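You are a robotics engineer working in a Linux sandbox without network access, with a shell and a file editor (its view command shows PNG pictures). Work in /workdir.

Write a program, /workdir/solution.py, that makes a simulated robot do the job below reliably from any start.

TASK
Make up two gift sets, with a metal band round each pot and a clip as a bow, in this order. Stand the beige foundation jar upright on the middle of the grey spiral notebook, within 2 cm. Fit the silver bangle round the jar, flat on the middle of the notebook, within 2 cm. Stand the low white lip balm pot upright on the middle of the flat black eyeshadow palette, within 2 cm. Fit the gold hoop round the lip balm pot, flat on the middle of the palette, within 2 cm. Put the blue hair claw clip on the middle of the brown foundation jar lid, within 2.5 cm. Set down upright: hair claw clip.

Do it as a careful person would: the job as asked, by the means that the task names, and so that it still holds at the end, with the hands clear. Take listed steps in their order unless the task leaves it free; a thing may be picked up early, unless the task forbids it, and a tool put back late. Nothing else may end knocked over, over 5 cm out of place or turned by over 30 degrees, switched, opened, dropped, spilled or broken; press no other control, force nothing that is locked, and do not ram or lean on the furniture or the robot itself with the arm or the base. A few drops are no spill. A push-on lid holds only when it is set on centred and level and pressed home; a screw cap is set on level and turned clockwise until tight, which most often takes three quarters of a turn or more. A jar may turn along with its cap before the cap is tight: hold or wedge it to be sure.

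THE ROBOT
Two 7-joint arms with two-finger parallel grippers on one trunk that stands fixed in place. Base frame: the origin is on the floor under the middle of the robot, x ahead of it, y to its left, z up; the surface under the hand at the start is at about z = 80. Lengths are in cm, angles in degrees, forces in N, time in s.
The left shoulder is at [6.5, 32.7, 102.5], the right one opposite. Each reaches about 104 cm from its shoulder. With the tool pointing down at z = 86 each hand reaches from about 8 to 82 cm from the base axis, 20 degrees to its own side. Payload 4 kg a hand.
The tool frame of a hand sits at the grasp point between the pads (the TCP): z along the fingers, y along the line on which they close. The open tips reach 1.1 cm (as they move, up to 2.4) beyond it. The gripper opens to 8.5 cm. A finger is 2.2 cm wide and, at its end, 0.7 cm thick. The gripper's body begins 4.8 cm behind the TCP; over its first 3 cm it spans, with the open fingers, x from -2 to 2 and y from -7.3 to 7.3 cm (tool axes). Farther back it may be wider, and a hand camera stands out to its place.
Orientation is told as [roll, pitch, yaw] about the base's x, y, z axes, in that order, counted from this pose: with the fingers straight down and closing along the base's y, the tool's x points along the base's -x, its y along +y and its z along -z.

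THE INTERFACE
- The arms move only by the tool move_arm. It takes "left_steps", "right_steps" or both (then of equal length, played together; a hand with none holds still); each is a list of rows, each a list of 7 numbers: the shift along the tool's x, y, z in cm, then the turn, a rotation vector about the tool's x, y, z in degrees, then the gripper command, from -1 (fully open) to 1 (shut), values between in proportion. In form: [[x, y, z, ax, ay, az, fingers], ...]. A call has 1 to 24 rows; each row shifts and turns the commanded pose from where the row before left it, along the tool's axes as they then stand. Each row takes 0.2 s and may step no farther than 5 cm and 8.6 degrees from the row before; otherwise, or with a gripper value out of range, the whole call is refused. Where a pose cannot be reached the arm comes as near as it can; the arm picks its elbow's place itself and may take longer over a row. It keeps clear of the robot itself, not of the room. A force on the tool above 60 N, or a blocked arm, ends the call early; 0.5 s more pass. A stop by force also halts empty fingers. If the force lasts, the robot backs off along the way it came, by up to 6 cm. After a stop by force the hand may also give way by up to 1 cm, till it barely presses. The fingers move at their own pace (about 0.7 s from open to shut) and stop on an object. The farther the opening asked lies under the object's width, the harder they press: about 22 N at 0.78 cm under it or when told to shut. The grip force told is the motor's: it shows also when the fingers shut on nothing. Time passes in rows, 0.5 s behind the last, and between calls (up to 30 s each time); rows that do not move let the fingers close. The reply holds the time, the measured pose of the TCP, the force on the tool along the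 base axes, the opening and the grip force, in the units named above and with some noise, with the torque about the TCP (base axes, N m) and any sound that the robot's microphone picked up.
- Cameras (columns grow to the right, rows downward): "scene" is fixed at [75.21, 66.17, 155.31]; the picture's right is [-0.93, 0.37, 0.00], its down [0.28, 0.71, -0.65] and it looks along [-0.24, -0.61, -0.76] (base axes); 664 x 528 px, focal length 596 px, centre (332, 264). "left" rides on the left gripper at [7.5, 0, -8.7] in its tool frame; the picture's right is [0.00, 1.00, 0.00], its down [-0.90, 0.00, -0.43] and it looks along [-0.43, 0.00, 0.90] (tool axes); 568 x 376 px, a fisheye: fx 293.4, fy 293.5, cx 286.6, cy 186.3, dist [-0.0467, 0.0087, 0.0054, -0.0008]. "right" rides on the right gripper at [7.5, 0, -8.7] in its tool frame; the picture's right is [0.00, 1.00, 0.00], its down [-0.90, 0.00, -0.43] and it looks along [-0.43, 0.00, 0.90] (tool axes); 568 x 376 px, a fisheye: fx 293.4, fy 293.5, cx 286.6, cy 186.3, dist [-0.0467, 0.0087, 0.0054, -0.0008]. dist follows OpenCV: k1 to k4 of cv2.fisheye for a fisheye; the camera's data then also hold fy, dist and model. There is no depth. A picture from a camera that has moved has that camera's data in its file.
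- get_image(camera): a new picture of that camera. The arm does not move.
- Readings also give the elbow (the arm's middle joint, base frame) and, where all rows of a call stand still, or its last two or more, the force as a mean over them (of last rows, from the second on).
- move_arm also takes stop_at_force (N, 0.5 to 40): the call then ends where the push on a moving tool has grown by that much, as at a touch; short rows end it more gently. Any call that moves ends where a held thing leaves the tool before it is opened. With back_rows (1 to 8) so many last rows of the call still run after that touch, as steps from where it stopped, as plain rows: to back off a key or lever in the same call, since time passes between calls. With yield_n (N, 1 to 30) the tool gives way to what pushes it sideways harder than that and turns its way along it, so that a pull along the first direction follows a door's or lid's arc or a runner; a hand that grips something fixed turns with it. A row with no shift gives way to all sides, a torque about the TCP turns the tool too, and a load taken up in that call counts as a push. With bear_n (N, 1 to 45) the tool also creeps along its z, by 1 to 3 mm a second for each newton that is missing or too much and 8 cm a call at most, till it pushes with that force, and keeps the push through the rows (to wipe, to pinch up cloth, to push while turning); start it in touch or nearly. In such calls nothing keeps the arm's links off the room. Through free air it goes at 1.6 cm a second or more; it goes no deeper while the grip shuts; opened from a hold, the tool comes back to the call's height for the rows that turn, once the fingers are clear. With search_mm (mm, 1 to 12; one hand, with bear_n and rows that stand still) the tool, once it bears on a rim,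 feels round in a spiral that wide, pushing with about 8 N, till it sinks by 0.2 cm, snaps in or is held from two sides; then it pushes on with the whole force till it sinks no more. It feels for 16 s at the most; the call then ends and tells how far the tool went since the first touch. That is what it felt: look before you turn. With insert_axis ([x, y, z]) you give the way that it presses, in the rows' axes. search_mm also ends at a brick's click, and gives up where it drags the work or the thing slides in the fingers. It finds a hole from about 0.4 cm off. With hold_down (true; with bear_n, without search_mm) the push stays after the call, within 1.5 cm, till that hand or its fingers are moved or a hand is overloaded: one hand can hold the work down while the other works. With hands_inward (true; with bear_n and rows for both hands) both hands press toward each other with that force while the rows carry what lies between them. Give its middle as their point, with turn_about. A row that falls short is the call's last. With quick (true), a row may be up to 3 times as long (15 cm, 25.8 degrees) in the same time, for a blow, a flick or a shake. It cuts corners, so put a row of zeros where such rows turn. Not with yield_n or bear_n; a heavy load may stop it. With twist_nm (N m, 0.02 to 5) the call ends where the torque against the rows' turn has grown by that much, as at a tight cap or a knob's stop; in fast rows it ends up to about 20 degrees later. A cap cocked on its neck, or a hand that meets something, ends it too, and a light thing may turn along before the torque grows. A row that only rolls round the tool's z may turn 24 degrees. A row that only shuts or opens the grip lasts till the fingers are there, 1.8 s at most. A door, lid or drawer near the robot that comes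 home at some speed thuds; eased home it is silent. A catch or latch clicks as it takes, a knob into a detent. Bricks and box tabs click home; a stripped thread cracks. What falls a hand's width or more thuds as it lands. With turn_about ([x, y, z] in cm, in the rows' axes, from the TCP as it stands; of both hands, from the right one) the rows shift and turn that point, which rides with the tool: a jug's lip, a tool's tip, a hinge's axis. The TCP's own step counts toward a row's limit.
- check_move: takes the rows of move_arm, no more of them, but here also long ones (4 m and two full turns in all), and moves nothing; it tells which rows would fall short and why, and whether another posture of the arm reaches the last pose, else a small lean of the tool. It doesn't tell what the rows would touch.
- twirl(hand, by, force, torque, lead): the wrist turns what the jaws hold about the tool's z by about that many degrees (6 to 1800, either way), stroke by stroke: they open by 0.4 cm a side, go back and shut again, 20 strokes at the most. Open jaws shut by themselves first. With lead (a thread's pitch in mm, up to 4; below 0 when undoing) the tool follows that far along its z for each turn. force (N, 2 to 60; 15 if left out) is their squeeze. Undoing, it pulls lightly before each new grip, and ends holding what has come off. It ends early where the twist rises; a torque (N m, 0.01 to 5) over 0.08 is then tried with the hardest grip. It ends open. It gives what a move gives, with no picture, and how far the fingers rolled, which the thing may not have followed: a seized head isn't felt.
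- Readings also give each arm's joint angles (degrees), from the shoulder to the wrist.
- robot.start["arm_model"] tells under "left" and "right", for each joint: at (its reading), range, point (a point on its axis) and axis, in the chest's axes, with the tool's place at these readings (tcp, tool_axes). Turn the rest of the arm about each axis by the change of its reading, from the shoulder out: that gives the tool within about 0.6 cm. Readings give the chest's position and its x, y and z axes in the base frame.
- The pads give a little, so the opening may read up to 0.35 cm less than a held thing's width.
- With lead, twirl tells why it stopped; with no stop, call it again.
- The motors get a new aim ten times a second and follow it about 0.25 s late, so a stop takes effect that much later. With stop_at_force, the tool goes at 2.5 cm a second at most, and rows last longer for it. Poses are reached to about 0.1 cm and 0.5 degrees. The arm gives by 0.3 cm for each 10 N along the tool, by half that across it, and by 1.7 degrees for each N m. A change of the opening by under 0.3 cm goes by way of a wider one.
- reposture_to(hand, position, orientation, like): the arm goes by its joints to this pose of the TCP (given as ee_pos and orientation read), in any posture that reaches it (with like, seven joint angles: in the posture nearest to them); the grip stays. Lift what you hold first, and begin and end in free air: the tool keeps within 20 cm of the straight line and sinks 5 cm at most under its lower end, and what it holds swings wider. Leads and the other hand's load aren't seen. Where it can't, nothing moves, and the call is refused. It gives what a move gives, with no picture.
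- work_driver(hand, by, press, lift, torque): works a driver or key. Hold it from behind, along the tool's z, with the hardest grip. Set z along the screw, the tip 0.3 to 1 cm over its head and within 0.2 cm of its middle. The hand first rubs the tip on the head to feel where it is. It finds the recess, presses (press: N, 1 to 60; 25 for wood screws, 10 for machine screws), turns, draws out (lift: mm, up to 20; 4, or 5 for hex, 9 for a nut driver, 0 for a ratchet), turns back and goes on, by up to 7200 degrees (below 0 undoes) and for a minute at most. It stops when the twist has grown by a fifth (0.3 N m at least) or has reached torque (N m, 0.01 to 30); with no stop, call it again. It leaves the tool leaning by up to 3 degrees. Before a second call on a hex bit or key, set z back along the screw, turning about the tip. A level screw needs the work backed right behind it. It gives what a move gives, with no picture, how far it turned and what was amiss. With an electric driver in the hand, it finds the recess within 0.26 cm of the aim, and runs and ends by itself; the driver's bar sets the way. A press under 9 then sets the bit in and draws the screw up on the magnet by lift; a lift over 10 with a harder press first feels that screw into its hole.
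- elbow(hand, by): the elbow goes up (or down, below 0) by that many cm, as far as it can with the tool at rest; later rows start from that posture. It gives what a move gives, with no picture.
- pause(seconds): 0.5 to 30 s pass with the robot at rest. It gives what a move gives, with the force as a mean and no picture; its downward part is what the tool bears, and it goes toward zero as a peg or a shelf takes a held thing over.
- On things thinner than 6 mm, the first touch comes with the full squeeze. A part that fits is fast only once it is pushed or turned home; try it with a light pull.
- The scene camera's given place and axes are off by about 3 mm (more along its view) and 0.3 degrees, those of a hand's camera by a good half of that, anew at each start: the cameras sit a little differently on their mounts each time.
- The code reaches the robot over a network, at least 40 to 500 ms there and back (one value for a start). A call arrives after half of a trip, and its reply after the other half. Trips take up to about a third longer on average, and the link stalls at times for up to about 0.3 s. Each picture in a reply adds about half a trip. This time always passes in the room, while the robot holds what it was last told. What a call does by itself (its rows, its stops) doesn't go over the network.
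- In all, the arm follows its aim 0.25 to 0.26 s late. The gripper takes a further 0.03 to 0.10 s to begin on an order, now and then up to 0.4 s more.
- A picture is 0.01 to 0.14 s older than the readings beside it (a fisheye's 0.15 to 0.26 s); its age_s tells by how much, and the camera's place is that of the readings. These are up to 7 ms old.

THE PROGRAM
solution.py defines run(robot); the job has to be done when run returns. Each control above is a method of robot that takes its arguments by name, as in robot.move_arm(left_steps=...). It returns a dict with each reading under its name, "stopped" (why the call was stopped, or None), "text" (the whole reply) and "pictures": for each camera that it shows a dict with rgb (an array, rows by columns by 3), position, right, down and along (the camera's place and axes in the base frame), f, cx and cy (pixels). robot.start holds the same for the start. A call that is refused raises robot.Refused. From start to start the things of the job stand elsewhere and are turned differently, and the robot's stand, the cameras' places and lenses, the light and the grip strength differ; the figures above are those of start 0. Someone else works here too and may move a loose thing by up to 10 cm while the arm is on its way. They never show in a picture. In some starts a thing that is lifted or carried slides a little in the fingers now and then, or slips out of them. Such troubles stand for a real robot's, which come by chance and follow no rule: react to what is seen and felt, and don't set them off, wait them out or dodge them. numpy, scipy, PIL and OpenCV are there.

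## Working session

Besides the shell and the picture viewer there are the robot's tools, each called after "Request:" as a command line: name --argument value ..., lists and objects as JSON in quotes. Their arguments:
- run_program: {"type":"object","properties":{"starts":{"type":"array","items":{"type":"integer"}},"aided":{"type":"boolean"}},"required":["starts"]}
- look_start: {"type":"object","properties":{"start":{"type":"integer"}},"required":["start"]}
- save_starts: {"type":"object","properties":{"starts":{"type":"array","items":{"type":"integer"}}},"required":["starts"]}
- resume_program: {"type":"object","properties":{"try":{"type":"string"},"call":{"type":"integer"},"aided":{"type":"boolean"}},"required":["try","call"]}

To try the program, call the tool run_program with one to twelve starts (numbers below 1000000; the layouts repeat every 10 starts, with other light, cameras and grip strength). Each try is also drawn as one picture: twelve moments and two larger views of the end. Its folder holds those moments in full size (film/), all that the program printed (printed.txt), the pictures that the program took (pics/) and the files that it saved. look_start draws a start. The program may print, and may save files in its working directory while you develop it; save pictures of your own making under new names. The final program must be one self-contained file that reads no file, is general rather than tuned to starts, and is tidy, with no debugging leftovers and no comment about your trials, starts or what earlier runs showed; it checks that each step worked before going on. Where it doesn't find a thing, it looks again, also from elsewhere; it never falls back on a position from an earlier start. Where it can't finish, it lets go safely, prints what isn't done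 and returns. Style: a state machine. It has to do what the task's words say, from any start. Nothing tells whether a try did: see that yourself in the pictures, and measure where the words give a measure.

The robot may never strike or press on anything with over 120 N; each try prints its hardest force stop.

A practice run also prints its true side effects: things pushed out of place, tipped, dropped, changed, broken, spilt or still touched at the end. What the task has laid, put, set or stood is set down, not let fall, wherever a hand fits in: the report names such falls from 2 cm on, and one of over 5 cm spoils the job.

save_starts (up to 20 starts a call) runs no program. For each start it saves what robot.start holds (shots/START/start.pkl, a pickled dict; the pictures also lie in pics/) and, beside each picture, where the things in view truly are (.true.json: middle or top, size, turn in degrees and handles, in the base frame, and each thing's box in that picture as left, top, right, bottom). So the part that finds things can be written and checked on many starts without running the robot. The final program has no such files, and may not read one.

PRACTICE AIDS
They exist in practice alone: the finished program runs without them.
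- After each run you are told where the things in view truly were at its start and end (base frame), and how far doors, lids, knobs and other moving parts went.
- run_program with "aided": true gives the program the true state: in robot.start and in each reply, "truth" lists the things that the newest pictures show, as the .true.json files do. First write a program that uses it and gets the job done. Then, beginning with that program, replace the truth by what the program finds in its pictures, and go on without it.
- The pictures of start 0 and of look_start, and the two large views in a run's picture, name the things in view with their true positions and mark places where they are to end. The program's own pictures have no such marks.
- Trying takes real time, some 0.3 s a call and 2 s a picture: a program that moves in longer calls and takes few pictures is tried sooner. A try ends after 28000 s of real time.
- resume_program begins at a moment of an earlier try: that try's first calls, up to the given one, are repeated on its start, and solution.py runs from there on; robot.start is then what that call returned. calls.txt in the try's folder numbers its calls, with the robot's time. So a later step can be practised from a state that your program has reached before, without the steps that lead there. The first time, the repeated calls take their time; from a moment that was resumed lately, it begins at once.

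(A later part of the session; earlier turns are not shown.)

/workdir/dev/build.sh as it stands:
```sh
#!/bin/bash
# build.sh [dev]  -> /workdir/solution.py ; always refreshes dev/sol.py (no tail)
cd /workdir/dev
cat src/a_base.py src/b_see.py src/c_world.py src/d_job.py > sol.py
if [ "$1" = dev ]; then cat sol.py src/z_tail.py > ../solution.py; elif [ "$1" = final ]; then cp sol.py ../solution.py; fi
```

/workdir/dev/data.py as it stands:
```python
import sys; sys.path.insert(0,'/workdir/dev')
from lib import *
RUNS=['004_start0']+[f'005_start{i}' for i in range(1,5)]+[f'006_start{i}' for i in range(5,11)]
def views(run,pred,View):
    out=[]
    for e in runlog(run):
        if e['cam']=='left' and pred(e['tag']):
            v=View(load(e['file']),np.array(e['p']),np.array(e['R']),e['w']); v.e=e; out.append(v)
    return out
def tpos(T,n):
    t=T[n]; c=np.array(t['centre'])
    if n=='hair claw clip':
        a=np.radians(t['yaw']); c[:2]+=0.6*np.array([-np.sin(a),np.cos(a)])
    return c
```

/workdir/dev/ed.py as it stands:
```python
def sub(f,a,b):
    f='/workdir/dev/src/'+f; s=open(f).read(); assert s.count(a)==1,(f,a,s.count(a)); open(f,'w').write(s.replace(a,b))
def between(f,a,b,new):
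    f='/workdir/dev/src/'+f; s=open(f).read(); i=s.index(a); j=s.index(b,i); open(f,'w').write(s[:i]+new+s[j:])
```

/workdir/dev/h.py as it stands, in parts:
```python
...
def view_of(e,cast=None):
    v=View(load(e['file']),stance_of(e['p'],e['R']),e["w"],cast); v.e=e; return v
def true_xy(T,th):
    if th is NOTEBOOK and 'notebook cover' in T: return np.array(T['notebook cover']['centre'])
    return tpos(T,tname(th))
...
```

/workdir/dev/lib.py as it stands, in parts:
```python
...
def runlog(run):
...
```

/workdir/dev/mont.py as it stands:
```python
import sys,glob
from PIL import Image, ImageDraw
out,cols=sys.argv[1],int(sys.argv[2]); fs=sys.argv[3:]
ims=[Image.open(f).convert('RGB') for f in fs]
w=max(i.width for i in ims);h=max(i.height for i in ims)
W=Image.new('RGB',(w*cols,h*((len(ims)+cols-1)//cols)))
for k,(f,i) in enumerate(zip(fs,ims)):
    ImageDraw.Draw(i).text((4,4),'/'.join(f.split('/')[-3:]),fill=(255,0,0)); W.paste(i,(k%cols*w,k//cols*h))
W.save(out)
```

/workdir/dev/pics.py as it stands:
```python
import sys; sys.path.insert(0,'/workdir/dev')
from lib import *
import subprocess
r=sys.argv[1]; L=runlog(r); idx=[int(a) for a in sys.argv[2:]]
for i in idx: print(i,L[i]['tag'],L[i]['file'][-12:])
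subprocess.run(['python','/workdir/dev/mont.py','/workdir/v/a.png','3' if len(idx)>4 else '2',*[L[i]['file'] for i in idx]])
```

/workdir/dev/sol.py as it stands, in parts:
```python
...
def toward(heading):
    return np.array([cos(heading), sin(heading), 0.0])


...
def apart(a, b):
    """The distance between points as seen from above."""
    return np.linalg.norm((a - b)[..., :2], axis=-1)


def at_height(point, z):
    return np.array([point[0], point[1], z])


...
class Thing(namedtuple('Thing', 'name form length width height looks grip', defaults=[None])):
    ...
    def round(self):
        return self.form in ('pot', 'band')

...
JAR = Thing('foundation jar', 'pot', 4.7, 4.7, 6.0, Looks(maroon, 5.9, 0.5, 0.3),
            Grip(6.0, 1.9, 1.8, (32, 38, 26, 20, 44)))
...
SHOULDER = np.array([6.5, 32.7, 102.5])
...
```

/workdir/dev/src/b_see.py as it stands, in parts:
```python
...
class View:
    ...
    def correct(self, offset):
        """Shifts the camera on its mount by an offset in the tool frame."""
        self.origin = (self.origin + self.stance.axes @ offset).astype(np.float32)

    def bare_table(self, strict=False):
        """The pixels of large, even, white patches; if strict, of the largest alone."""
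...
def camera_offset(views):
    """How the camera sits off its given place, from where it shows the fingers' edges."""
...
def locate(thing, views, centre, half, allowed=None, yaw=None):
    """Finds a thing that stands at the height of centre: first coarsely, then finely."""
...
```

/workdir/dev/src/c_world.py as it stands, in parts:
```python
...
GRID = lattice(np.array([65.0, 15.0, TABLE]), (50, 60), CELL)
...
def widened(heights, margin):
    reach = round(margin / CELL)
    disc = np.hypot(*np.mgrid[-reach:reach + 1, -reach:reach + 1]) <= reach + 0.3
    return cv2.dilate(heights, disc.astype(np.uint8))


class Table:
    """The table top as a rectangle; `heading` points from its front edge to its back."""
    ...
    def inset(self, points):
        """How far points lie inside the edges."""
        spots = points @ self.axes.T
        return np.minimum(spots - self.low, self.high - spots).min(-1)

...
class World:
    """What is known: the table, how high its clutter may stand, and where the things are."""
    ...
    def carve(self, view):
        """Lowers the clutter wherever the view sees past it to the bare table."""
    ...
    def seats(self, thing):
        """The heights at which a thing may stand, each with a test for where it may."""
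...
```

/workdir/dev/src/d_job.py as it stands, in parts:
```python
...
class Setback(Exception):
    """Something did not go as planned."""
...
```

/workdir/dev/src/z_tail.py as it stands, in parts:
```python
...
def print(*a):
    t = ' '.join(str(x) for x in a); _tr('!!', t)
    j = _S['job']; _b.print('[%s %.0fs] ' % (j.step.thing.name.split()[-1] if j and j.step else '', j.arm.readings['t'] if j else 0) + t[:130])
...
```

```bash
cd /workdir; cut -c1-170 runs/011_start22/trace.txt | grep -v "  mv" | head -60; python dev/pics.py 011_start22 2 6 8 9 10 11
```

```text
== PREPARE  t 0.0 cpu 1
  pic 0
== SURVEY  t 11.2 cpu 1
  pic 1
  pic 2
  pic 3
  pic 4
  pic 5
  see spiral notebook OK 0.56 [52.67, -5.11, 80.0] yaw 135 err [-0.03, 0.19] tilt None yaw None z None
  see eyeshadow palette OK 0.48 [57.52, 10.14, 80.0] yaw 135 err [-0.08, 0.34] tilt 0 yaw -46.0 z [80.0, 80.9]
  pic 6
  pic 7
  see bangle OK 0.59 [70.82, 3.61, 80.0] yaw 0 err [-0.18, 0.21] tilt 0 yaw 124.0 z [80.0, 80.5]
  see hoop OK 0.54 [80.42, -0.74, 80.0] yaw 0 err [-0.08, 0.16] tilt 0 yaw 22.0 z [80.0, 80.3]
  see foundation jar no 0.09 [69.42, 21.61, 80.0] yaw 0 err [-7.58, -8.69] tilt 0 yaw -120.0 z [80.0, 85.6]
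  see hair claw clip OK 0.76 [70.33, 13.04, 80.0] yaw 57 err [-0.27, 0.29] tilt 0 yaw -125.0 z [80.0, 83.2]
  see lip balm pot OK 0.51 [74.97, 25.91, 80.0] yaw 0 err [-0.13, 0.21] tilt 0 yaw -125.0 z [80.0, 82.2]
== CHOOSE  t 40.3 cpu 21
== FIND foundation jar t 40.3 cpu 21
  pic 8
  pic 9
  pic 10
  pic 11
  pic 12
  pic 13
  pic 14
  see foundation jar no 0.10 [85.7, 2.98, 80.0] yaw 0 err [8.7, -27.32] tilt 0 yaw -120.0 z [80.0, 85.6]
!! Setback in FIND: the foundation jar is not to be seen
== RECOVER foundation jar t 81.6 cpu 27
== CHOOSE foundation jar t 86.0 cpu 27
== FIND foundation jar t 86.0 cpu 27
  pic 15
  pic 16
  pic 17
  pic 18
  pic 19
  pic 20
  pic 21
  see foundation jar no 0.10 [85.77, 3.04, 80.0] yaw 0 err [8.77, -27.26] tilt 0 yaw -120.0 z [80.0, 85.6]
!! Setback in FIND: the foundation jar is not to be seen
== RECOVER foundation jar t 114.0 cpu 33
== CHOOSE foundation jar t 118.5 cpu 33
== FIND foundation jar t 118.5 cpu 33
  pic 22
  pic 23
  pic 24
  pic 25
  pic 26
  pic 27
  pic 28
  see foundation jar no 0.10 [85.8, 3.0, 80.0] yaw 0 err [8.8, -27.3] tilt 0 yaw -120.0 z [80.0, 85.6]
!! Setback in FIND: the foundation jar is not to be seen
== RECOVER foundation jar t 149.0 cpu 38
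== CHOOSE foundation jar t 153.8 cpu 38
== FIND lip balm pot t 153.8 cpu 38
  pic 29
  see lip balm pot OK 0.49 [74.97, 25.96, 80.0] yaw 0 err [-0.13, 0.26] tilt 0 yaw -125.0 z [80.0, 82.2]
== APPROACH lip balm pot t 160.9 cpu 39
  grasp lip balm pot [74.85, 26.61, 82.74] h-80 t38 cost 1.96 yaw 0
  pic 30
2 survey 012_left.png
6 survey 027_left.png
8 find foundation jar 037_left.png
9 find foundation jar 040_left.png
10 find foundation jar 044_left.png
11 find foundation jar 047_left.png
```

View /workdir/v/a.png

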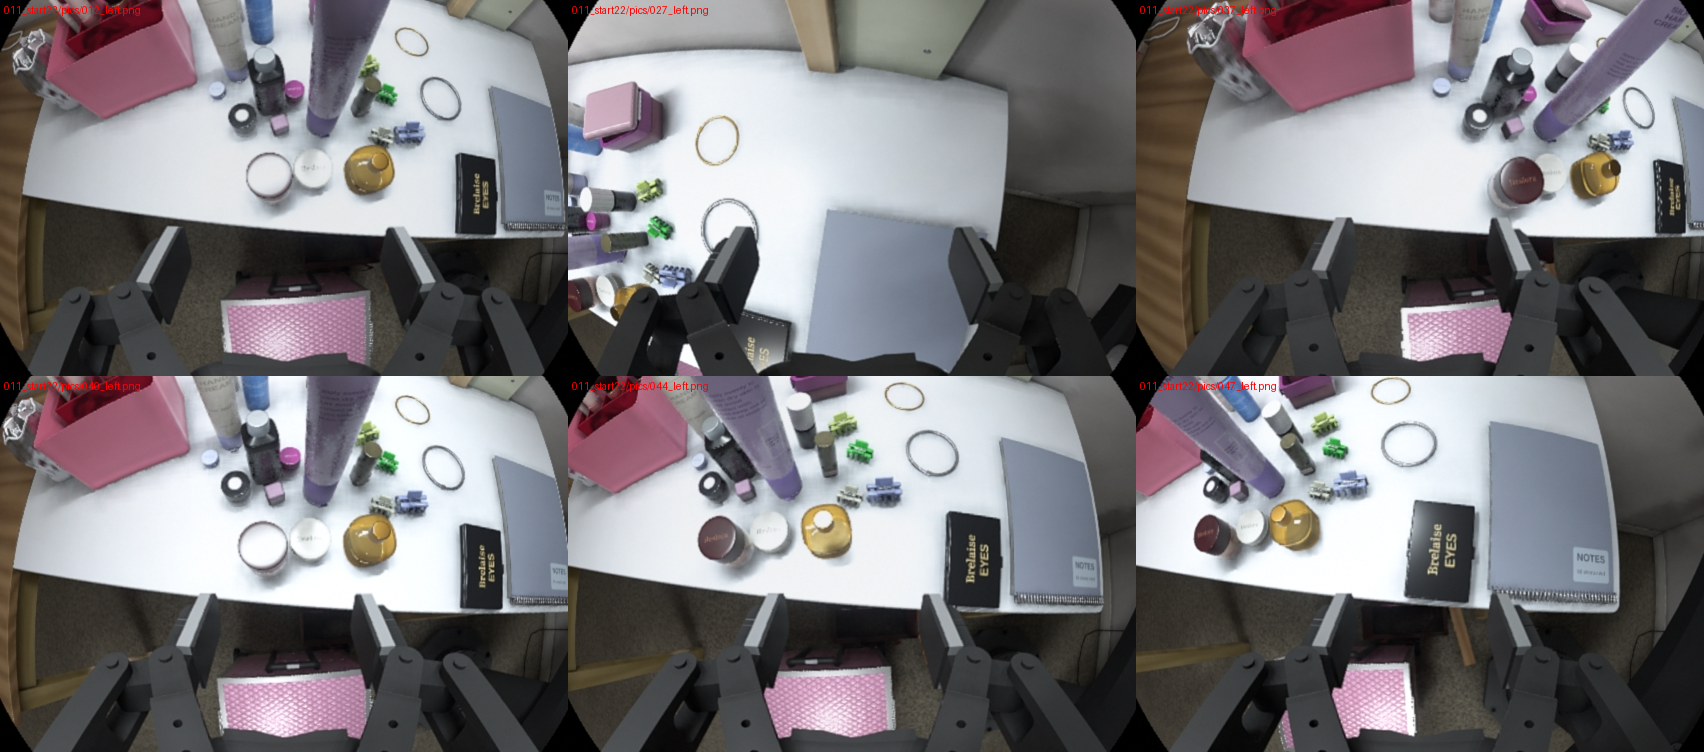

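```bash
cd /workdir/dev; cat > t7.py <<'E'
from h import *
ims=[]
for r in sys.argv[1:]:
    L=runlog(r); n=[i for i,e in enumerate(L) if e['tag'] in('prepare','survey')]
    V=[view_of(L[i]) for i in n[:-2]]
    t0=Table(V[:1]); t=Table(V)
    j=true_xy(L[n[-1]]['truth'],JAR)
    print(r,len(V),'h0 %.1f'%t0.heading,np.round(t0.low,1),np.round(t0.high,1),'h %.1f'%t.heading,np.round(t.low,1),np.round(t.high,1),np.round(t.high-t.low,1),'jar inset %.1f'%t.inset(j))
    row=[]
    for v in V[:3]:
        im=v.rgb.copy(); im[v.bare_table()]*=[0.6,1,0.6]; im[v.bare_table(True)]*=[1,0.6,1]; row.append(im)
    ims.append(np.hstack(row))
Image.fromarray((np.vstack(ims[:3])*255).astype(np.uint8)).save('/workdir/v/a.png')
E
python t7.py 011_start22 011_start26 011_start21 011_start23 011_start24 011_start25 011_start27 011_start28 011_start29
```

```text
011_start22 6 h0 -45.5 [24.8 27.7] [74.5 67.6] h -45.5 [24.5 27.5] [120.2  67.4] [95.7 39.9] jar inset 4.8
011_start26 6 h0 -45.0 [24.6 18.4] [74.5 58. ] h -45.0 [23.8 18.4] [119.9  58. ] [96.2 39.6] jar inset 4.6
011_start21 6 h0 -45.0 [28.8 23.5] [100.1  62.8] h -45.0 [28.6 23.2] [124.7  62.8] [96.2 39.6] jar inset 4.8
011_start23 6 h0 -45.0 [25.2 23.2] [100.3  62.5] h -45.0 [23.8 23.2] [119.5  62.5] [95.8 39.3] jar inset 4.8
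011_start24 6 h0 -45.0 [24.  28.6] [91.6 68.6] h -45.0 [23.5 28.6] [120.2  68.4] [96.7 39.9] jar inset 4.5
011_start25 6 h0 -45.0 [24.3 23.2] [99.8 62.8] h -45.5 [24.3 22.5] [120.2  62.3] [96.  39.8] jar inset 4.9
011_start27 6 h0 -44.5 [28.7 23.6] [99.9 63.3] h -45.0 [29.1 22.9] [125.3  62.8] [96.2 39.9] jar inset 5.1
011_start28 6 h0 -45.0 [24.  23.2] [99.8 63.1] h -45.0 [23.8 23.5] [119.9  63.1] [96.2 39.6] jar inset 4.5
011_start29 6 h0 -45.0 [24.  23.5] [99.8 62.8] h -45.0 [23.5 23.5] [119.9  62.8] [96.4 39.3] jar inset 4.5
```

View /workdir/v/a.png

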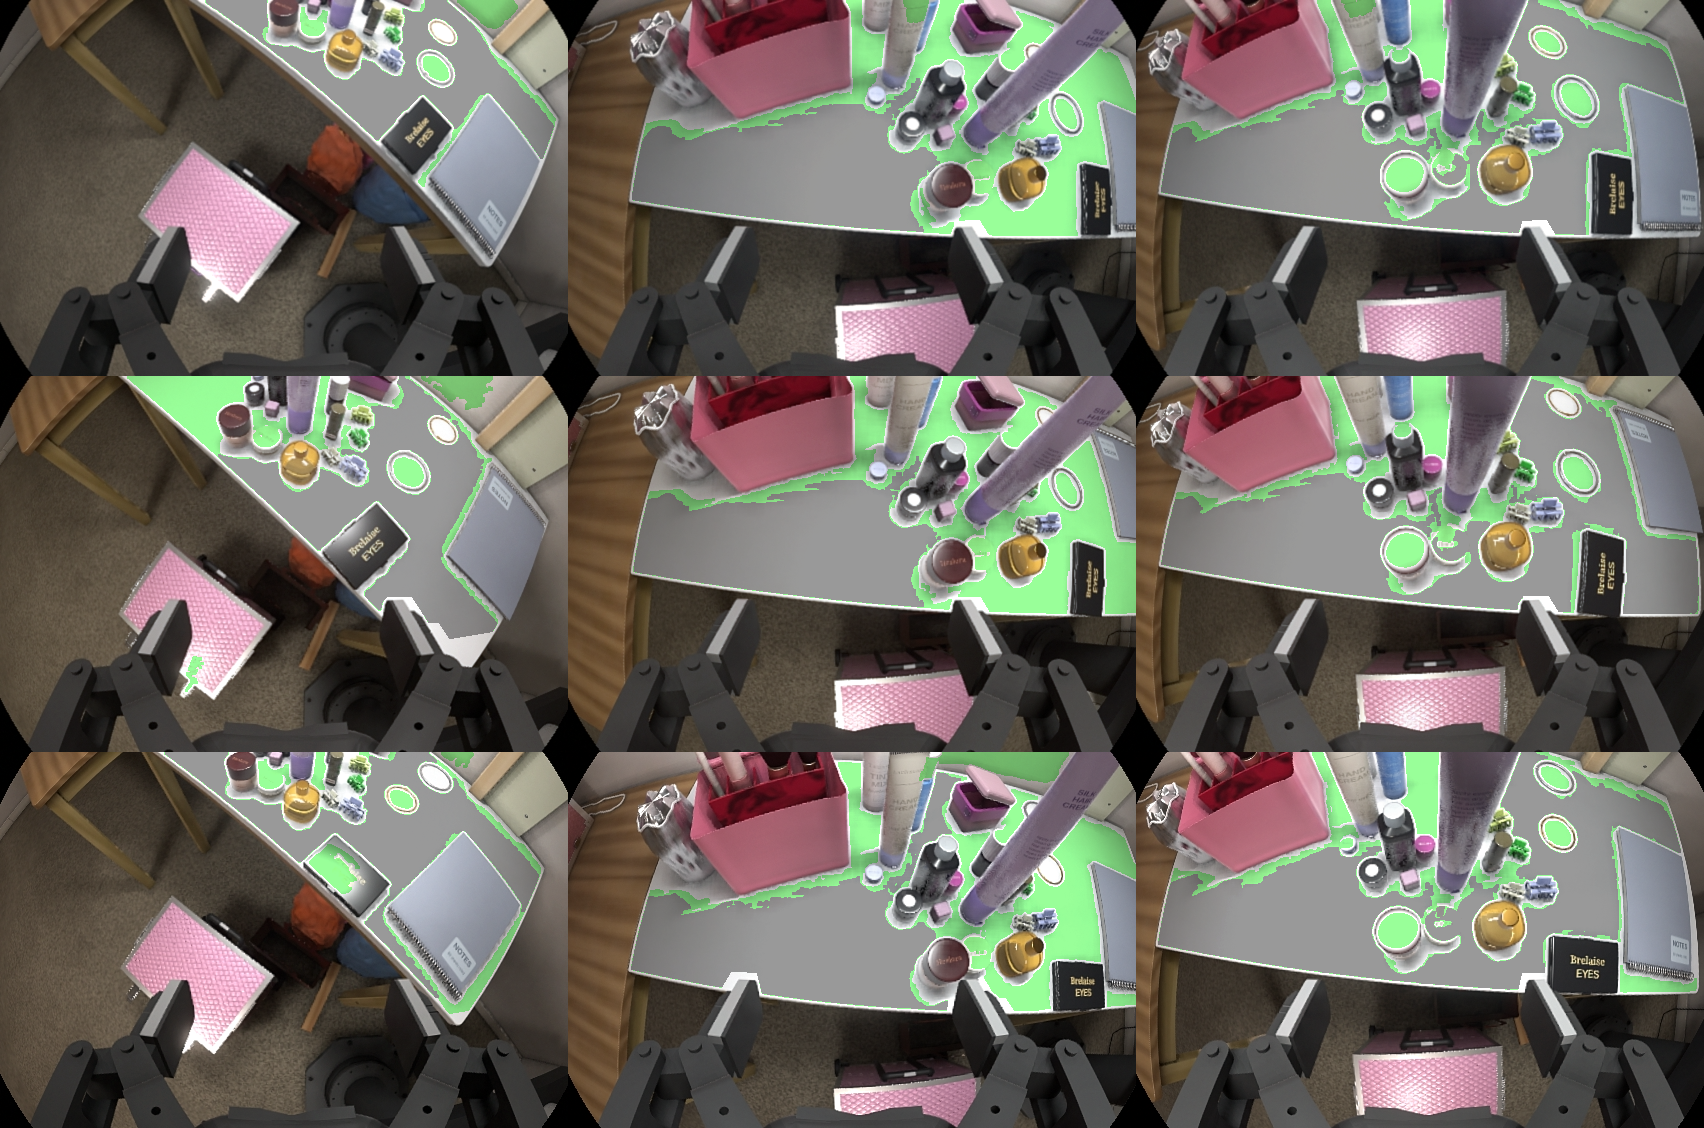

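```bash
cd /workdir/dev; cat >> h.py <<'E'
def world_of(run):
    """Replays the survey of a run of the real program."""
    L=runlog(run); n=[i for i,e in enumerate(L) if e['tag'] in('prepare','survey')]
    V=[view_of(L[i]) for i in n[:-2]]; cast=np.median([v.cast for v in V],0); off=np.array(L[n[-1]]['off'])
    def mk(i):
        v=view_of(L[i],cast); v.correct(off); return v
    for v in V: v.correct(off)
    t=Table(V); W=World(t); V+=[mk(i) for i in n[-2:]]
    for v in V: W.carve(v)
    return L,V,W,mk
E
cat > t8.py <<'E'
from h import *
for r in sys.argv[1:]:
    L,V,W,mk=world_of(r); j=at_height(true_xy(L[7]['truth'],JAR),80)
    print(r,[ '%.2f'%locate(JAR,[v],j,1).score for v in V], 'all %.2f'%locate(JAR,V,j,1).score)
    centre=np.mean([v.origin for v in V],0)+12*toward(W.table.heading); print(centre, j)
    for z,a in W.seats(JAR): print(a(j[None]), locate(JAR,V,at_height(centre,z),42,a), apart(j,SHOULDER))
E
python t8.py 011_start22 011_start26 011_start21
```

```text
011_start22 ['0.64', '0.72', '0.23', '0.64', '0.83', '0.79', '0.00', '0.00'] all 0.54
[ 70.56615791   9.56343113 113.96446991] [77.  30.3 80. ]
[False] Place(foot=array([79.66615295, -0.18656886, 80.        ]), yaw=np.float64(0.0), score=0.0902062904443798) 70.54083923515512
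011_start26 ['0.83', '0.75', '0.27', '0.66', '0.82', '0.76', '0.00', '0.00'] all 0.53
[ 64.525       15.68586883 113.866745  ] [69.9 37.4 80. ]
[False] Place(foot=array([69.17500305, 37.13586807, 80.        ]), yaw=np.float64(0.0), score=0.22286470970798256) 63.5739726617741
011_start21 ['0.67', '0.66', '0.23', '0.66', '0.86', '0.79', '0.00', '0.00'] all 0.53
[ 70.55424347  15.62752876 113.95465851] [77.  37.4 80. ]
[ True] Place(foot=array([76.85424042, 37.57752609, 80.        ]), yaw=np.float64(0.0), score=0.5318038852103786) 70.65649297835267
```

```bash
cd /workdir/dev; cat > /tmp/e2.py <<'E'
import sys; sys.path.insert(0,'/workdir/dev')
from ed import *
between('c_world.py',"        labels, patches = ndimage.label(bare)","        def front_length",'''        labels, patches = ndimage.label(widened(bare.astype(np.uint8), 4))
        if not patches:
            raise Setback('no table is in sight')
        points = GRID[bare & (labels == 1 + np.argmax(np.bincount(labels[bare])[1:]))]

''')
E
python /tmp/e2.py; ./build.sh; cat > t9.py <<'E'
from h import *
import os
for r in sorted(os.listdir('/workdir/runs')):
    try: L=[e for e in runlog(r) if e['cam']=='left']
    except Exception as e: continue
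    n=[i for i,e in enumerate(L) if e['tag'] in('prepare','survey','home')]
    if len(n)<6: continue
    if r>='010': n=n[:-2]
    V=[view_of(L[i]) for i in n]; off=camera_offset(V); t0=Table(V[:1])
    for v in V: v.correct(off)
    t=Table(V)
    print(r,len(V),'h0 %.1f'%t0.heading,np.round(t0.low,1),np.round(t0.high-t0.low,1),'h %.1f'%t.heading,np.round(t.low,1),np.round(t.high-t.low,1))
E
python t9.py; cd ..; cut -c1-220 runs/011_start24/trace.txt | sed -n '/FIND bangle/,$p' | head -64
```

```text
004_start0 6 h0 -43.5 [22.3 24.8] [46.1 37.1] h -45.5 [24.2 22.4] [95.9 41.5]
005_start1 6 h0 -45.0 [29.1 23.5] [71.4 39.1] h -45.5 [29.6 22.4] [95.4 39.5]
005_start2 6 h0 -45.0 [24.  28.3] [68.4 39.6] h -45.0 [24.  28.3] [95.9 39.6]
005_start3 6 h0 -45.0 [24.3 23.5] [75.2 39.6] h -45.5 [24.  22.5] [95.9 40. ]
005_start4 6 h0 -44.5 [23.5 28.5] [68.4 40.1] h -45.0 [23.5 28.3] [96.4 40.2]
006_start10 6 h0 -45.0 [24.  23.2] [76.4 40.2] h -45.0 [23.8 23.2] [95.9 40.2]
006_start5 6 h0 -45.5 [24.8 22.5] [75.5 40.4] h -45.5 [24.2 22.5] [96.  40.7]
006_start6 6 h0 -45.0 [24.3 18.4] [84.3 39.6] h -45.0 [23.5 18.4] [96.4 39.6]
006_start7 6 h0 -45.0 [28.6 23.5] [71.5 39.9] h -45.0 [28.6 23.5] [96.4 40.2]
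006_start8 6 h0 -45.0 [24.  23.2] [75.5 40.2] h -45.0 [23.8 23.2] [96.2 40.4]
006_start9 6 h0 -45.0 [24.3 23.5] [75.2 39.6] h -45.0 [23.8 23.5] [96.2 39.6]
010_start0 6 h0 -45.5 [24.5 22.6] [76.2 40.5] h -45.0 [23.5 23.5] [96.4 40.4]
011_start21 6 h0 -45.0 [28.8 23.5] [71.3 39.3] h -45.0 [28.6 22.9] [96.2 39.9]
011_start22 6 h0 -45.0 [24.3 28.3] [67.6 39.9] h -45.5 [24.5 27.2] [95.7 40.1]
011_start23 6 h0 -45.0 [25.2 23.2] [75.1 39.3] h -45.0 [24.  22.9] [95.6 39.3]
011_start24 6 h0 -45.0 [24.  28.6] [67.5 40.1] h -45.0 [23.8 28.3] [96.7 39.9]
011_start25 6 h0 -45.0 [24.3 23.2] [75.5 39.6] h -45.0 [23.8 22.9] [95.9 39.6]
011_start26 6 h0 -45.0 [24.6 18.4] [50.2 39.6] h -45.0 [23.8 18.1] [95.9 39.6]
011_start27 6 h0 -44.5 [28.7 23.6] [71.2 39.8] h -44.5 [28.4 23.6] [96.6 39.7]
011_start28 6 h0 -45.0 [24.  23.2] [75.8 39.9] h -45.0 [23.8 23.2] [96.2 39.6]
011_start29 6 h0 -45.0 [24.  23.5] [75.8 39.3] h -45.0 [23.5 23.2] [96.7 39.3]
== FIND bangle t 119.7 cpu 33
  mv 1  t 124.1 [59.95, -10.4, 93.88] h-71 t30 err [0.24, 0.07, 0.06] q [29, 42, -2, 72, -26, 45, 56] F [-0.2, 0.3, -0.6] w 8.48 0.1  
  mv 9  t 127.7 [64.67, 8.2, 92.43] h-70 t40 err [-0.11, 0.14, -0.08] q [-3, 41, -17, 86, -38, 40, 89] F [-0.6, -0.4, 0.6] w 8.48 0.1  
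  pic 12
  see bangle OK 0.76 [65.92, 5.09, 80.0] yaw 0 err [0.12, 0.19] tilt 0 yaw -135.0 z [80.0, 80.5]
== APPROACH bangle t 129.2 cpu 34
  grasp bangle [65.92, 5.09, 81.08] h-59 t0 cost 0.15 yaw 226
  mv 10  t 134.1 [65.9, 5.14, 84.09] h-59 t-0 err [-0.02, 0.05, 0.01] q [31, 59, 16, 49, -14, 73, 41] F [0.2, -0.3, -0.4] w 8.48 0.0  
  pic 13
  see bangle OK 0.35 [66.22, 4.94, 80.0] yaw 226 err [0.42, 0.04] tilt 0 yaw -135.0 z [80.0, 80.5]
== GRIP bangle t 135.6 cpu 35
  mv 2  t 137.9 [66.23, 5.07, 82.58] h-59 t0 err [0.01, 0.13, -0.0] q [31, 60, 16, 49, -15, 72, 41] F [-0.4, 0.1, -0.1] w 8.48 0.0  
  mv 4 {'stop_at_force': 3} t 139.8 [66.23, 5.13, 81.11] h-59 t0 err [0.0, 0.0, 0.0] q [30, 61, 16, 50, -15, 71, 41] F [-0.9, -0.3, 1.7] w 8.48 0.8 stopped in row 4 (left hand): the force on the tool changed by as much a
  mv 1  t 141.2 [66.24, 4.97, 81.58] h-59 t0 err [0.01, -0.16, 0.47] q [30, 61, 16, 49, -15, 71, 41] F [-1.9, -0.3, 6.3] w 7.21 35.8  
  mv 2  t 142.6 [66.29, 4.94, 83.14] h-59 t0 err [0.05, -0.03, 0.06] q [30, 60, 16, 48, -14, 73, 41] F [0.0, 0.2, 0.3] w 7.21 35.2  
== CARRY bangle t 142.6 cpu 35
  mv 1  t 144.0 [66.36, 4.91, 83.89] h-59 t0 err [0.07, -0.03, 0.01] q [30, 60, 16, 47, -14, 74, 41] F [0.2, -0.7, -1.1] w 7.21 35.5  
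  mv 11  t 147.7 [59.9, -13.69, 90.03] h-61 t0 err [0.0, 0.0, 0.0] q [41, 74, 14, 2, -14, 104, 20] F [0.4, 0.4, 0.3] w 7.21 36.0  ['left hand out of reach, approached as far as the arm can: row 10 (row 10: joint 4 at its
  pic 14
  band [-0.25, -0.15, 1.58] tilt 0 true ([-0.19, -0.01, 1.61], 0)
  see foundation jar OK 0.48 [61.57, -15.44, 81.1] yaw -1 err [0.17, 0.06] tilt 0 yaw -121.0 z [81.1, 86.7]
== PUT bangle t 149.2 cpu 37
  mv 3  t 152.2 [59.92, -13.79, 89.97] h-61 t0 err [0.0, 0.0, 0.0] q [41, 75, 14, 1, -14, 104, 20] F [-0.8, -0.8, 0.9] w 7.21 35.7  ['left hand out of reach, approached as far as the arm can: row 1 (row 1: joint 4 at its
  mv 13 {'stop_at_force': 3} t 154.0 [59.96, -13.84, 88.65] h-61 t0 err [0.0, 0.0, 0.0] q [42, 72, 15, 10, -14, 98, 22] F [-0.5, 0.1, -1.6] w 7.21 35.8 stopped in row 4 (left hand): the force on the tool changed by as mu
  mv 3  t 155.2 [60.19, -14.12, 88.87] h-61 t1 err [0.0, 0.0, 0.0] q [41, 75, 15, 3, -15, 102, 20] F [-0.3, -0.2, 0.2] w 7.21 35.6  ['left hand out of reach, approached as far as the arm can: row 1 (row 1: joint 4 at its
== CARRY bangle t 155.2 cpu 37
  mv 1  t 157.4 [60.15, -14.06, 89.82] h-61 t1 err [-0.04, 0.06, -0.06] q [41, 75, 15, 1, -15, 103, 20] F [0.2, 0.7, 0.4] w 7.21 35.6  
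  mv 15  t 162.2 [59.8, -13.73, 89.82] h-161 t0 err [0.0, 0.0, 0.0] q [41, 75, 3, 2, -3, 103, 120] F [0.2, 0.5, -0.4] w 7.21 36.5  ['left hand out of reach, approached as far as the arm can: row 15 (row 15: joint 4 at it
  pic 15
  band [-0.35, -0.15, 1.58] tilt 0 true ([-0.2, -0.04, 1.59], 0)
  see foundation jar OK 0.61 [61.67, -15.59, 81.1] yaw -1 err [0.27, -0.09] tilt 0 yaw -121.0 z [81.1, 86.7]
== PUT bangle t 163.7 cpu 38
  mv 3  t 167.4 [59.86, -13.85, 89.9] h-161 t-0 err [0.0, 0.0, 0.0] q [41, 75, 3, 1, -3, 104, 120] F [-0.4, 0.8, 0.0] w 7.21 35.7  ['left hand out of reach, approached as far as the arm can: row 1 (row 1: joint 4 at its 
  mv 13 {'stop_at_force': 3} t 169.3 [59.89, -13.8, 88.64] h-161 t-0 err [0.0, 0.0, 0.0] q [41, 72, 4, 10, -4, 98, 121] F [-0.2, -0.6, 0.9] w 7.21 35.7 stopped in row 4 (left hand): the force on the tool changed by as mu
  mv 3  t 170.4 [60.12, -14.12, 88.79] h-161 t-0 err [0.0, 0.0, 0.0] q [41, 76, 4, 1, -4, 102, 120] F [-0.8, 0.2, 0.6] w 7.21 35.8  ['left hand out of reach, approached as far as the arm can: row 1 (row 1: joint 4 at its
== CARRY bangle t 170.4 cpu 38
  mv 1  t 172.2 [59.87, -14.0, 89.94] h-161 t-1 err [-0.25, 0.12, 0.06] q [41, 74, 5, 2, -5, 103, 120] F [0.6, 0.5, -0.6] w 7.21 35.7  
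  mv 2  t 173.5 [59.89, -13.98, 89.91] h-161 t-1 err [0.0, 0.0, 0.0] q [41, 75, 5, 2, -5, 103, 120] F [-0.2, 0.5, -0.4] w 7.21 35.9  ['left hand out of reach, approached as far as the arm can: row 2 (row 2: joint 4 at it
  pic 16
  band [-0.3, -0.2, 1.58] tilt 0 true ([-0.21, 0.01, 1.57], 1)
  see foundation jar OK 0.68 [61.67, -15.64, 81.1] yaw -1 err [0.27, -0.14] tilt 0 yaw -121.0 z [81.1, 86.7]
== PUT bangle t 175.1 cpu 40
  mv 3  t 178.3 [59.9, -14.08, 89.89] h-161 t-1 err [0.0, 0.0, 0.0] q [41, 75, 5, 1, -5, 103, 120] F [-0.3, -0.1, -0.7] w 7.21 35.7  ['left hand out of reach, approached as far as the arm can: row 1 (row 1: joint 4 at it
  mv 13 {'stop_at_force': 3} t 180.1 [60.07, -14.04, 88.65] h-162 t-1 err [0.0, 0.0, 0.0] q [41, 73, 5, 8, -4, 98, 121] F [0.0, -0.2, -0.5] w 7.21 35.9 stopped in row 5 (left hand): the force on the tool changed by as mu
  mv 3  t 182.3 [60.17, -14.22, 88.7] h-161 t-1 err [0.0, 0.0, 0.0] q [41, 74, 6, 5, -5, 100, 120] F [-0.8, 0.2, 0.1] w 7.21 35.7  ['left hand out of reach, approached as far as the arm can: row 1 (row 1: joint 4 at its 
== CARRY bangle t 182.3 cpu 40
  mv 1  t 183.8 [60.15, -14.11, 89.36] h-161 t-1 err [-0.02, 0.11, -0.51] q [41, 75, 6, 3, -6, 102, 120] F [0.6, -1.2, 1.1] w 7.21 35.6  ['left hand out of reach, approached as far as the arm can: row 1 (row 1: joint 4 a
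  mv 2  t 185.4 [60.22, -14.22, 89.24] h-161 t-1 err [0.0, 0.0, 0.0] q [41, 75, 6, 1, -6, 102, 120] F [0.1, -0.6, -0.7] w 7.21 36.0  ['left hand out of reach, approached as far as the arm can: row 2 (row 2: joint 4 at it
  pic 17
  band [-0.35, -0.15, 1.58] tilt 0 true ([-0.16, -0.04, 1.53], 1)
  see foundation jar OK 0.73 [61.67, -15.59, 81.1] yaw -1 err [0.27, -0.09] tilt 0 yaw -121.0 z [81.1, 86.7]
== PUT bangle t 186.9 cpu 41
  mv 2  t 190.1 [60.22, -14.22, 89.28] h-161 t-1 err [0.0, 0.0, 0.0] q [41, 75, 6, 2, -6, 102, 120] F [0.4, -0.5, 0.0] w 7.21 35.8  ['left hand out of reach, approached as far as the arm can: row 1 (row 1: joint 4 at its
  mv 12 {'stop_at_force': 3} t 191.8 [60.15, -14.28, 88.64] h-161 t-1 err [0.0, 0.0, 0.0] q [42, 72, 6, 9, -5, 97, 121] F [-0.1, 0.3, 0.7] w 7.21 35.7 stopped in row 4 (left hand): the force on the tool changed by as muc
  mv 3  t 192.9 [60.27, -14.38, 88.85] h-161 t-1 err [0.0, 0.0, 0.0] q [41, 75, 6, 2, -6, 101, 120] F [0.4, -0.1, -0.4] w 7.21 35.8  ['left hand out of reach, approached as far as the arm can: row 1 (row 1: joint 4 at it
== CARRY bangle t 192.9 cpu 41
!! Setback in CARRY: the bangle does not go into its place
== RECOVER bangle t 192.9 cpu 41
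== LAY_DOWN bangle t 194.4 cpu 41
  mv 1  t 195.9 [60.15, -14.34, 89.31] h-161 t-1 err [-0.11, 0.05, -0.56] q [41, 75, 6, 2, -6, 102, 120] F [0.1, 0.3, 0.8] w 7.21 35.5  ['left hand out of reach, approached as far as the arm can: row 1 (row 1: joint 4 at
  mv 8  t 199.2 [48.2, -2.94, 83.3] h-160 t0 err [-0.02, 0.04, -0.78] q [42, 44, 4, 81, -4, 54, 123] F [0.9, 0.4, -0.6] w 7.21 35.7  
  mv 4 {'stop_at_force': 3} t 201.0 [48.2, -2.97, 81.63] h-160 t0 err [0.0, 0.0, 0.0] q [42, 46, 3, 82, -4, 52, 123] F [0.0, 0.1, 0.8] w 7.21 35.6  
  mv 1 {'stop_at_force': 3} t 202.1 [48.18, -2.95, 81.72] h-160 t0 err [-0.02, 0.02, -0.06] q [42, 46, 3, 82, -4, 52, 123] F [0.2, 1.0, -1.0] w 7.21 36.3  
  mv 1  t 203.5 [48.19, -2.96, 81.75] h-160 t0 err [-0.01, 0.01, -0.03] q [42, 46, 3, 82, -4, 52, 123] F [0.3, -0.8, 0.1] w 8.49 0.0  
```

```bash
cd /workdir; cut -c1-230 runs/011_start25/trace.txt | sed -n '/APPROACH foundation/,$p' | head -44; cat runs/011_start25/calls.txt | sed -n 38,52p | cut -c1-250
```

```text
== APPROACH foundation jar t 69.5 cpu 26
  grasp foundation jar [73.32, 34.16, 84.2] h-80 t32 cost 0.26 yaw 0
  mv 6  t 74.0 [73.5, 34.1, 89.86] h-80 t32 err [0.18, -0.06, -0.04] q [-20, 61, -15, 43, -19, 79, 96] F [0.2, 0.7, 0.1] w 6.02 0.0  
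  mv 6 {'stop_at_force': 3} t 75.9 [73.39, 34.01, 87.23] h-80 t32 err [0.07, -0.15, 0.03] q [-20, 62, -15, 46, -19, 75, 98] F [0.6, -0.4, -0.3] w 6.02 0.0  
  pic 9
  see foundation jar OK 0.63 [73.49, 33.99, 80.0] yaw 0 err [-0.01, 0.09] tilt 0 yaw -120.0 z [80.0, 85.6]
== GRIP foundation jar t 77.1 cpu 27
  mv 1  t 78.5 [73.51, 33.99, 87.25] h-80 t32 err [0.04, -0.12, 0.05] q [-20, 62, -15, 45, -19, 76, 98] F [0.8, 0.5, 0.3] w 6.02 0.0  
  mv 6 {'stop_at_force': 3} t 80.4 [73.56, 34.0, 84.21] h-80 t32 err [0.09, -0.11, 0.01] q [-20, 64, -15, 47, -19, 73, 99] F [-0.1, 0.3, 0.6] w 6.02 0.1  
  mv 1  t 81.7 [73.56, 34.0, 84.26] h-80 t32 err [0.09, -0.11, 0.06] q [-20, 64, -15, 47, -19, 72, 99] F [-0.4, 0.4, 1.1] w 4.68 35.5  
  mv 2  t 82.7 [73.56, 33.85, 85.81] h-80 t32 err [0.0, -0.15, 0.05] q [-20, 63, -15, 46, -19, 74, 98] F [-1.1, 0.3, -1.1] w 4.68 35.9  
== CARRY foundation jar t 82.7 cpu 27
  mv 2  t 84.4 [73.64, 33.75, 88.22] h-80 t32 err [0.08, -0.1, 0.16] q [-20, 62, -15, 44, -19, 77, 97] F [0.1, 0.1, -1.0] w 4.68 35.6  
  mv 20  t 87.1 [60.97, 20.95, 93.38] h-80 t32 err [0.0, 0.0, 0.0] q [-16, 39, -19, 83, -24, 56, 94] F [0.4, 0.0, -0.9] w 3.73 0.1 stopped in row 11 (left hand): the held thing left the tool; the commanded pose is now the measured
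!! Setback in CARRY: stopped in row 11 (left hand): the held thing left the tool; the commanded pose is now the measured one
== RECOVER foundation jar t 87.1 cpu 28
  mv 1  t 89.2 [61.16, 21.21, 93.4] h-80 t32 err [0.11, 0.09, -0.02] q [-16, 39, -19, 83, -24, 57, 94] F [0.6, -0.2, -0.3] w 3.73 0.1  
== CHOOSE foundation jar t 89.2 cpu 28
== FIND foundation jar t 89.2 cpu 28
  mv 1  t 90.5 [61.15, 21.2, 93.4] h-80 t32 err [0.1, 0.08, -0.02] q [-16, 39, -19, 83, -24, 57, 94] F [0.2, 0.6, 0.3] w 6.05 0.1  
  mv 3  t 93.0 [60.89, 26.28, 92.82] h-87 t30 err [0.11, 0.02, 0.1] q [-20, 42, -19, 78, -20, 64, 101] F [0.4, -0.3, 0.0] w 6.05 0.1  
  pic 10
  see foundation jar no 0.03 [61.85, 22.47, 80.0] yaw 0 err [14.35, -6.43] tilt 149 yaw 129.0 z [3.9, 11.6]
  mv 6  t 97.2 [60.27, 37.09, 92.87] h-87 t30 err [0.07, -0.15, 0.15] q [-30, 44, -18, 72, -18, 72, 109] F [0.0, 0.0, 0.3] w 6.05 0.0  
  pic 11
  see foundation jar no 0.02 [62.3, 19.87, 80.0] yaw 0 err [14.8, -9.03] tilt 148 yaw 130.0 z [4.0, 11.7]
  see foundation jar OK 0.35 [60.65, 11.72, 80.0] yaw 0 err [13.15, -17.18] tilt 148 yaw 130.0 z [4.0, 11.7]
== APPROACH foundation jar t 98.3 cpu 30
  grasp foundation jar [60.53, 11.68, 84.2] h15 t32 cost 0.11 yaw 0
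  mv 17  t 106.3 [60.6, 11.72, 89.96] h15 t32 err [0.07, 0.04, 0.06] q [69, 45, 60, 101, -35, 30, -16] F [0.6, -0.4, -0.1] w 6.05 0.1  
  mv 6 {'stop_at_force': 3} t 111.5 [60.69, 11.76, 87.24] h15 t32 err [0.16, 0.08, 0.04] q [47, 37, 20, 101, 28, 24, -72] F [0.0, 0.4, 0.9] w 6.05 0.0  
  pic 12
  see foundation jar no 0.04 [59.55, 11.62, 80.0] yaw 0 err [12.25, -17.38] tilt 148 yaw 131.0 z [4.1, 11.8]
!! Setback in APPROACH: the foundation jar is no longer where it was
== RECOVER foundation jar t 112.7 cpu 33
  mv 5  t 116.8 [60.86, 11.96, 91.95] h15 t32 err [0.16, 0.21, -0.05] q [45, 32, 18, 98, 27, 30, -67] F [1.6, -0.3, 0.6] w 6.05 0.1  
== CHOOSE foundation jar t 116.8 cpu 33
== FIND foundation jar t 116.8 cpu 33
  mv 3  t 118.6 [55.79, 11.22, 92.75] h9 t30 err [0.22, 0.29, 0.03] q [46, 26, 16, 106, 28, 28, -65] F [0.7, 0.7, -0.4] w 6.05 0.1  
  pic 13
  see foundation jar no 0.06 [59.65, 13.02, 80.0] yaw 0 err [12.35, -16.08] tilt 147 yaw 132.0 z [4.1, 11.8]
  mv 6  t 122.7 [44.73, 9.2, 92.58] h9 t30 err [0.03, -0.04, -0.14] q [66, 19, 23, 119, 36, 30, -84] F [0.5, 0.3, -0.5] w 6.05 0.1  
  pic 14
  see foundation jar no 0.04 [60.7, 13.22, 80.0] yaw 0 err [13.4, -15.88] tilt 147 yaw 132.0 z [4.2, 11.8]
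38 82.7 s move_arm
39 84.4 s move_arm
40 87.1 s move_arm
41 88.3 s pause
42 89.2 s move_arm
43 90.5 s move_arm
44 93.0 s move_arm
45 94.2 s pause
46 94.4 s get_image
47 97.2 s move_arm
48 98.3 s pause
49 98.5 s get_image
50 106.3 s move_arm
51 109.6 s elbow
52 111.5 s move_arm
```

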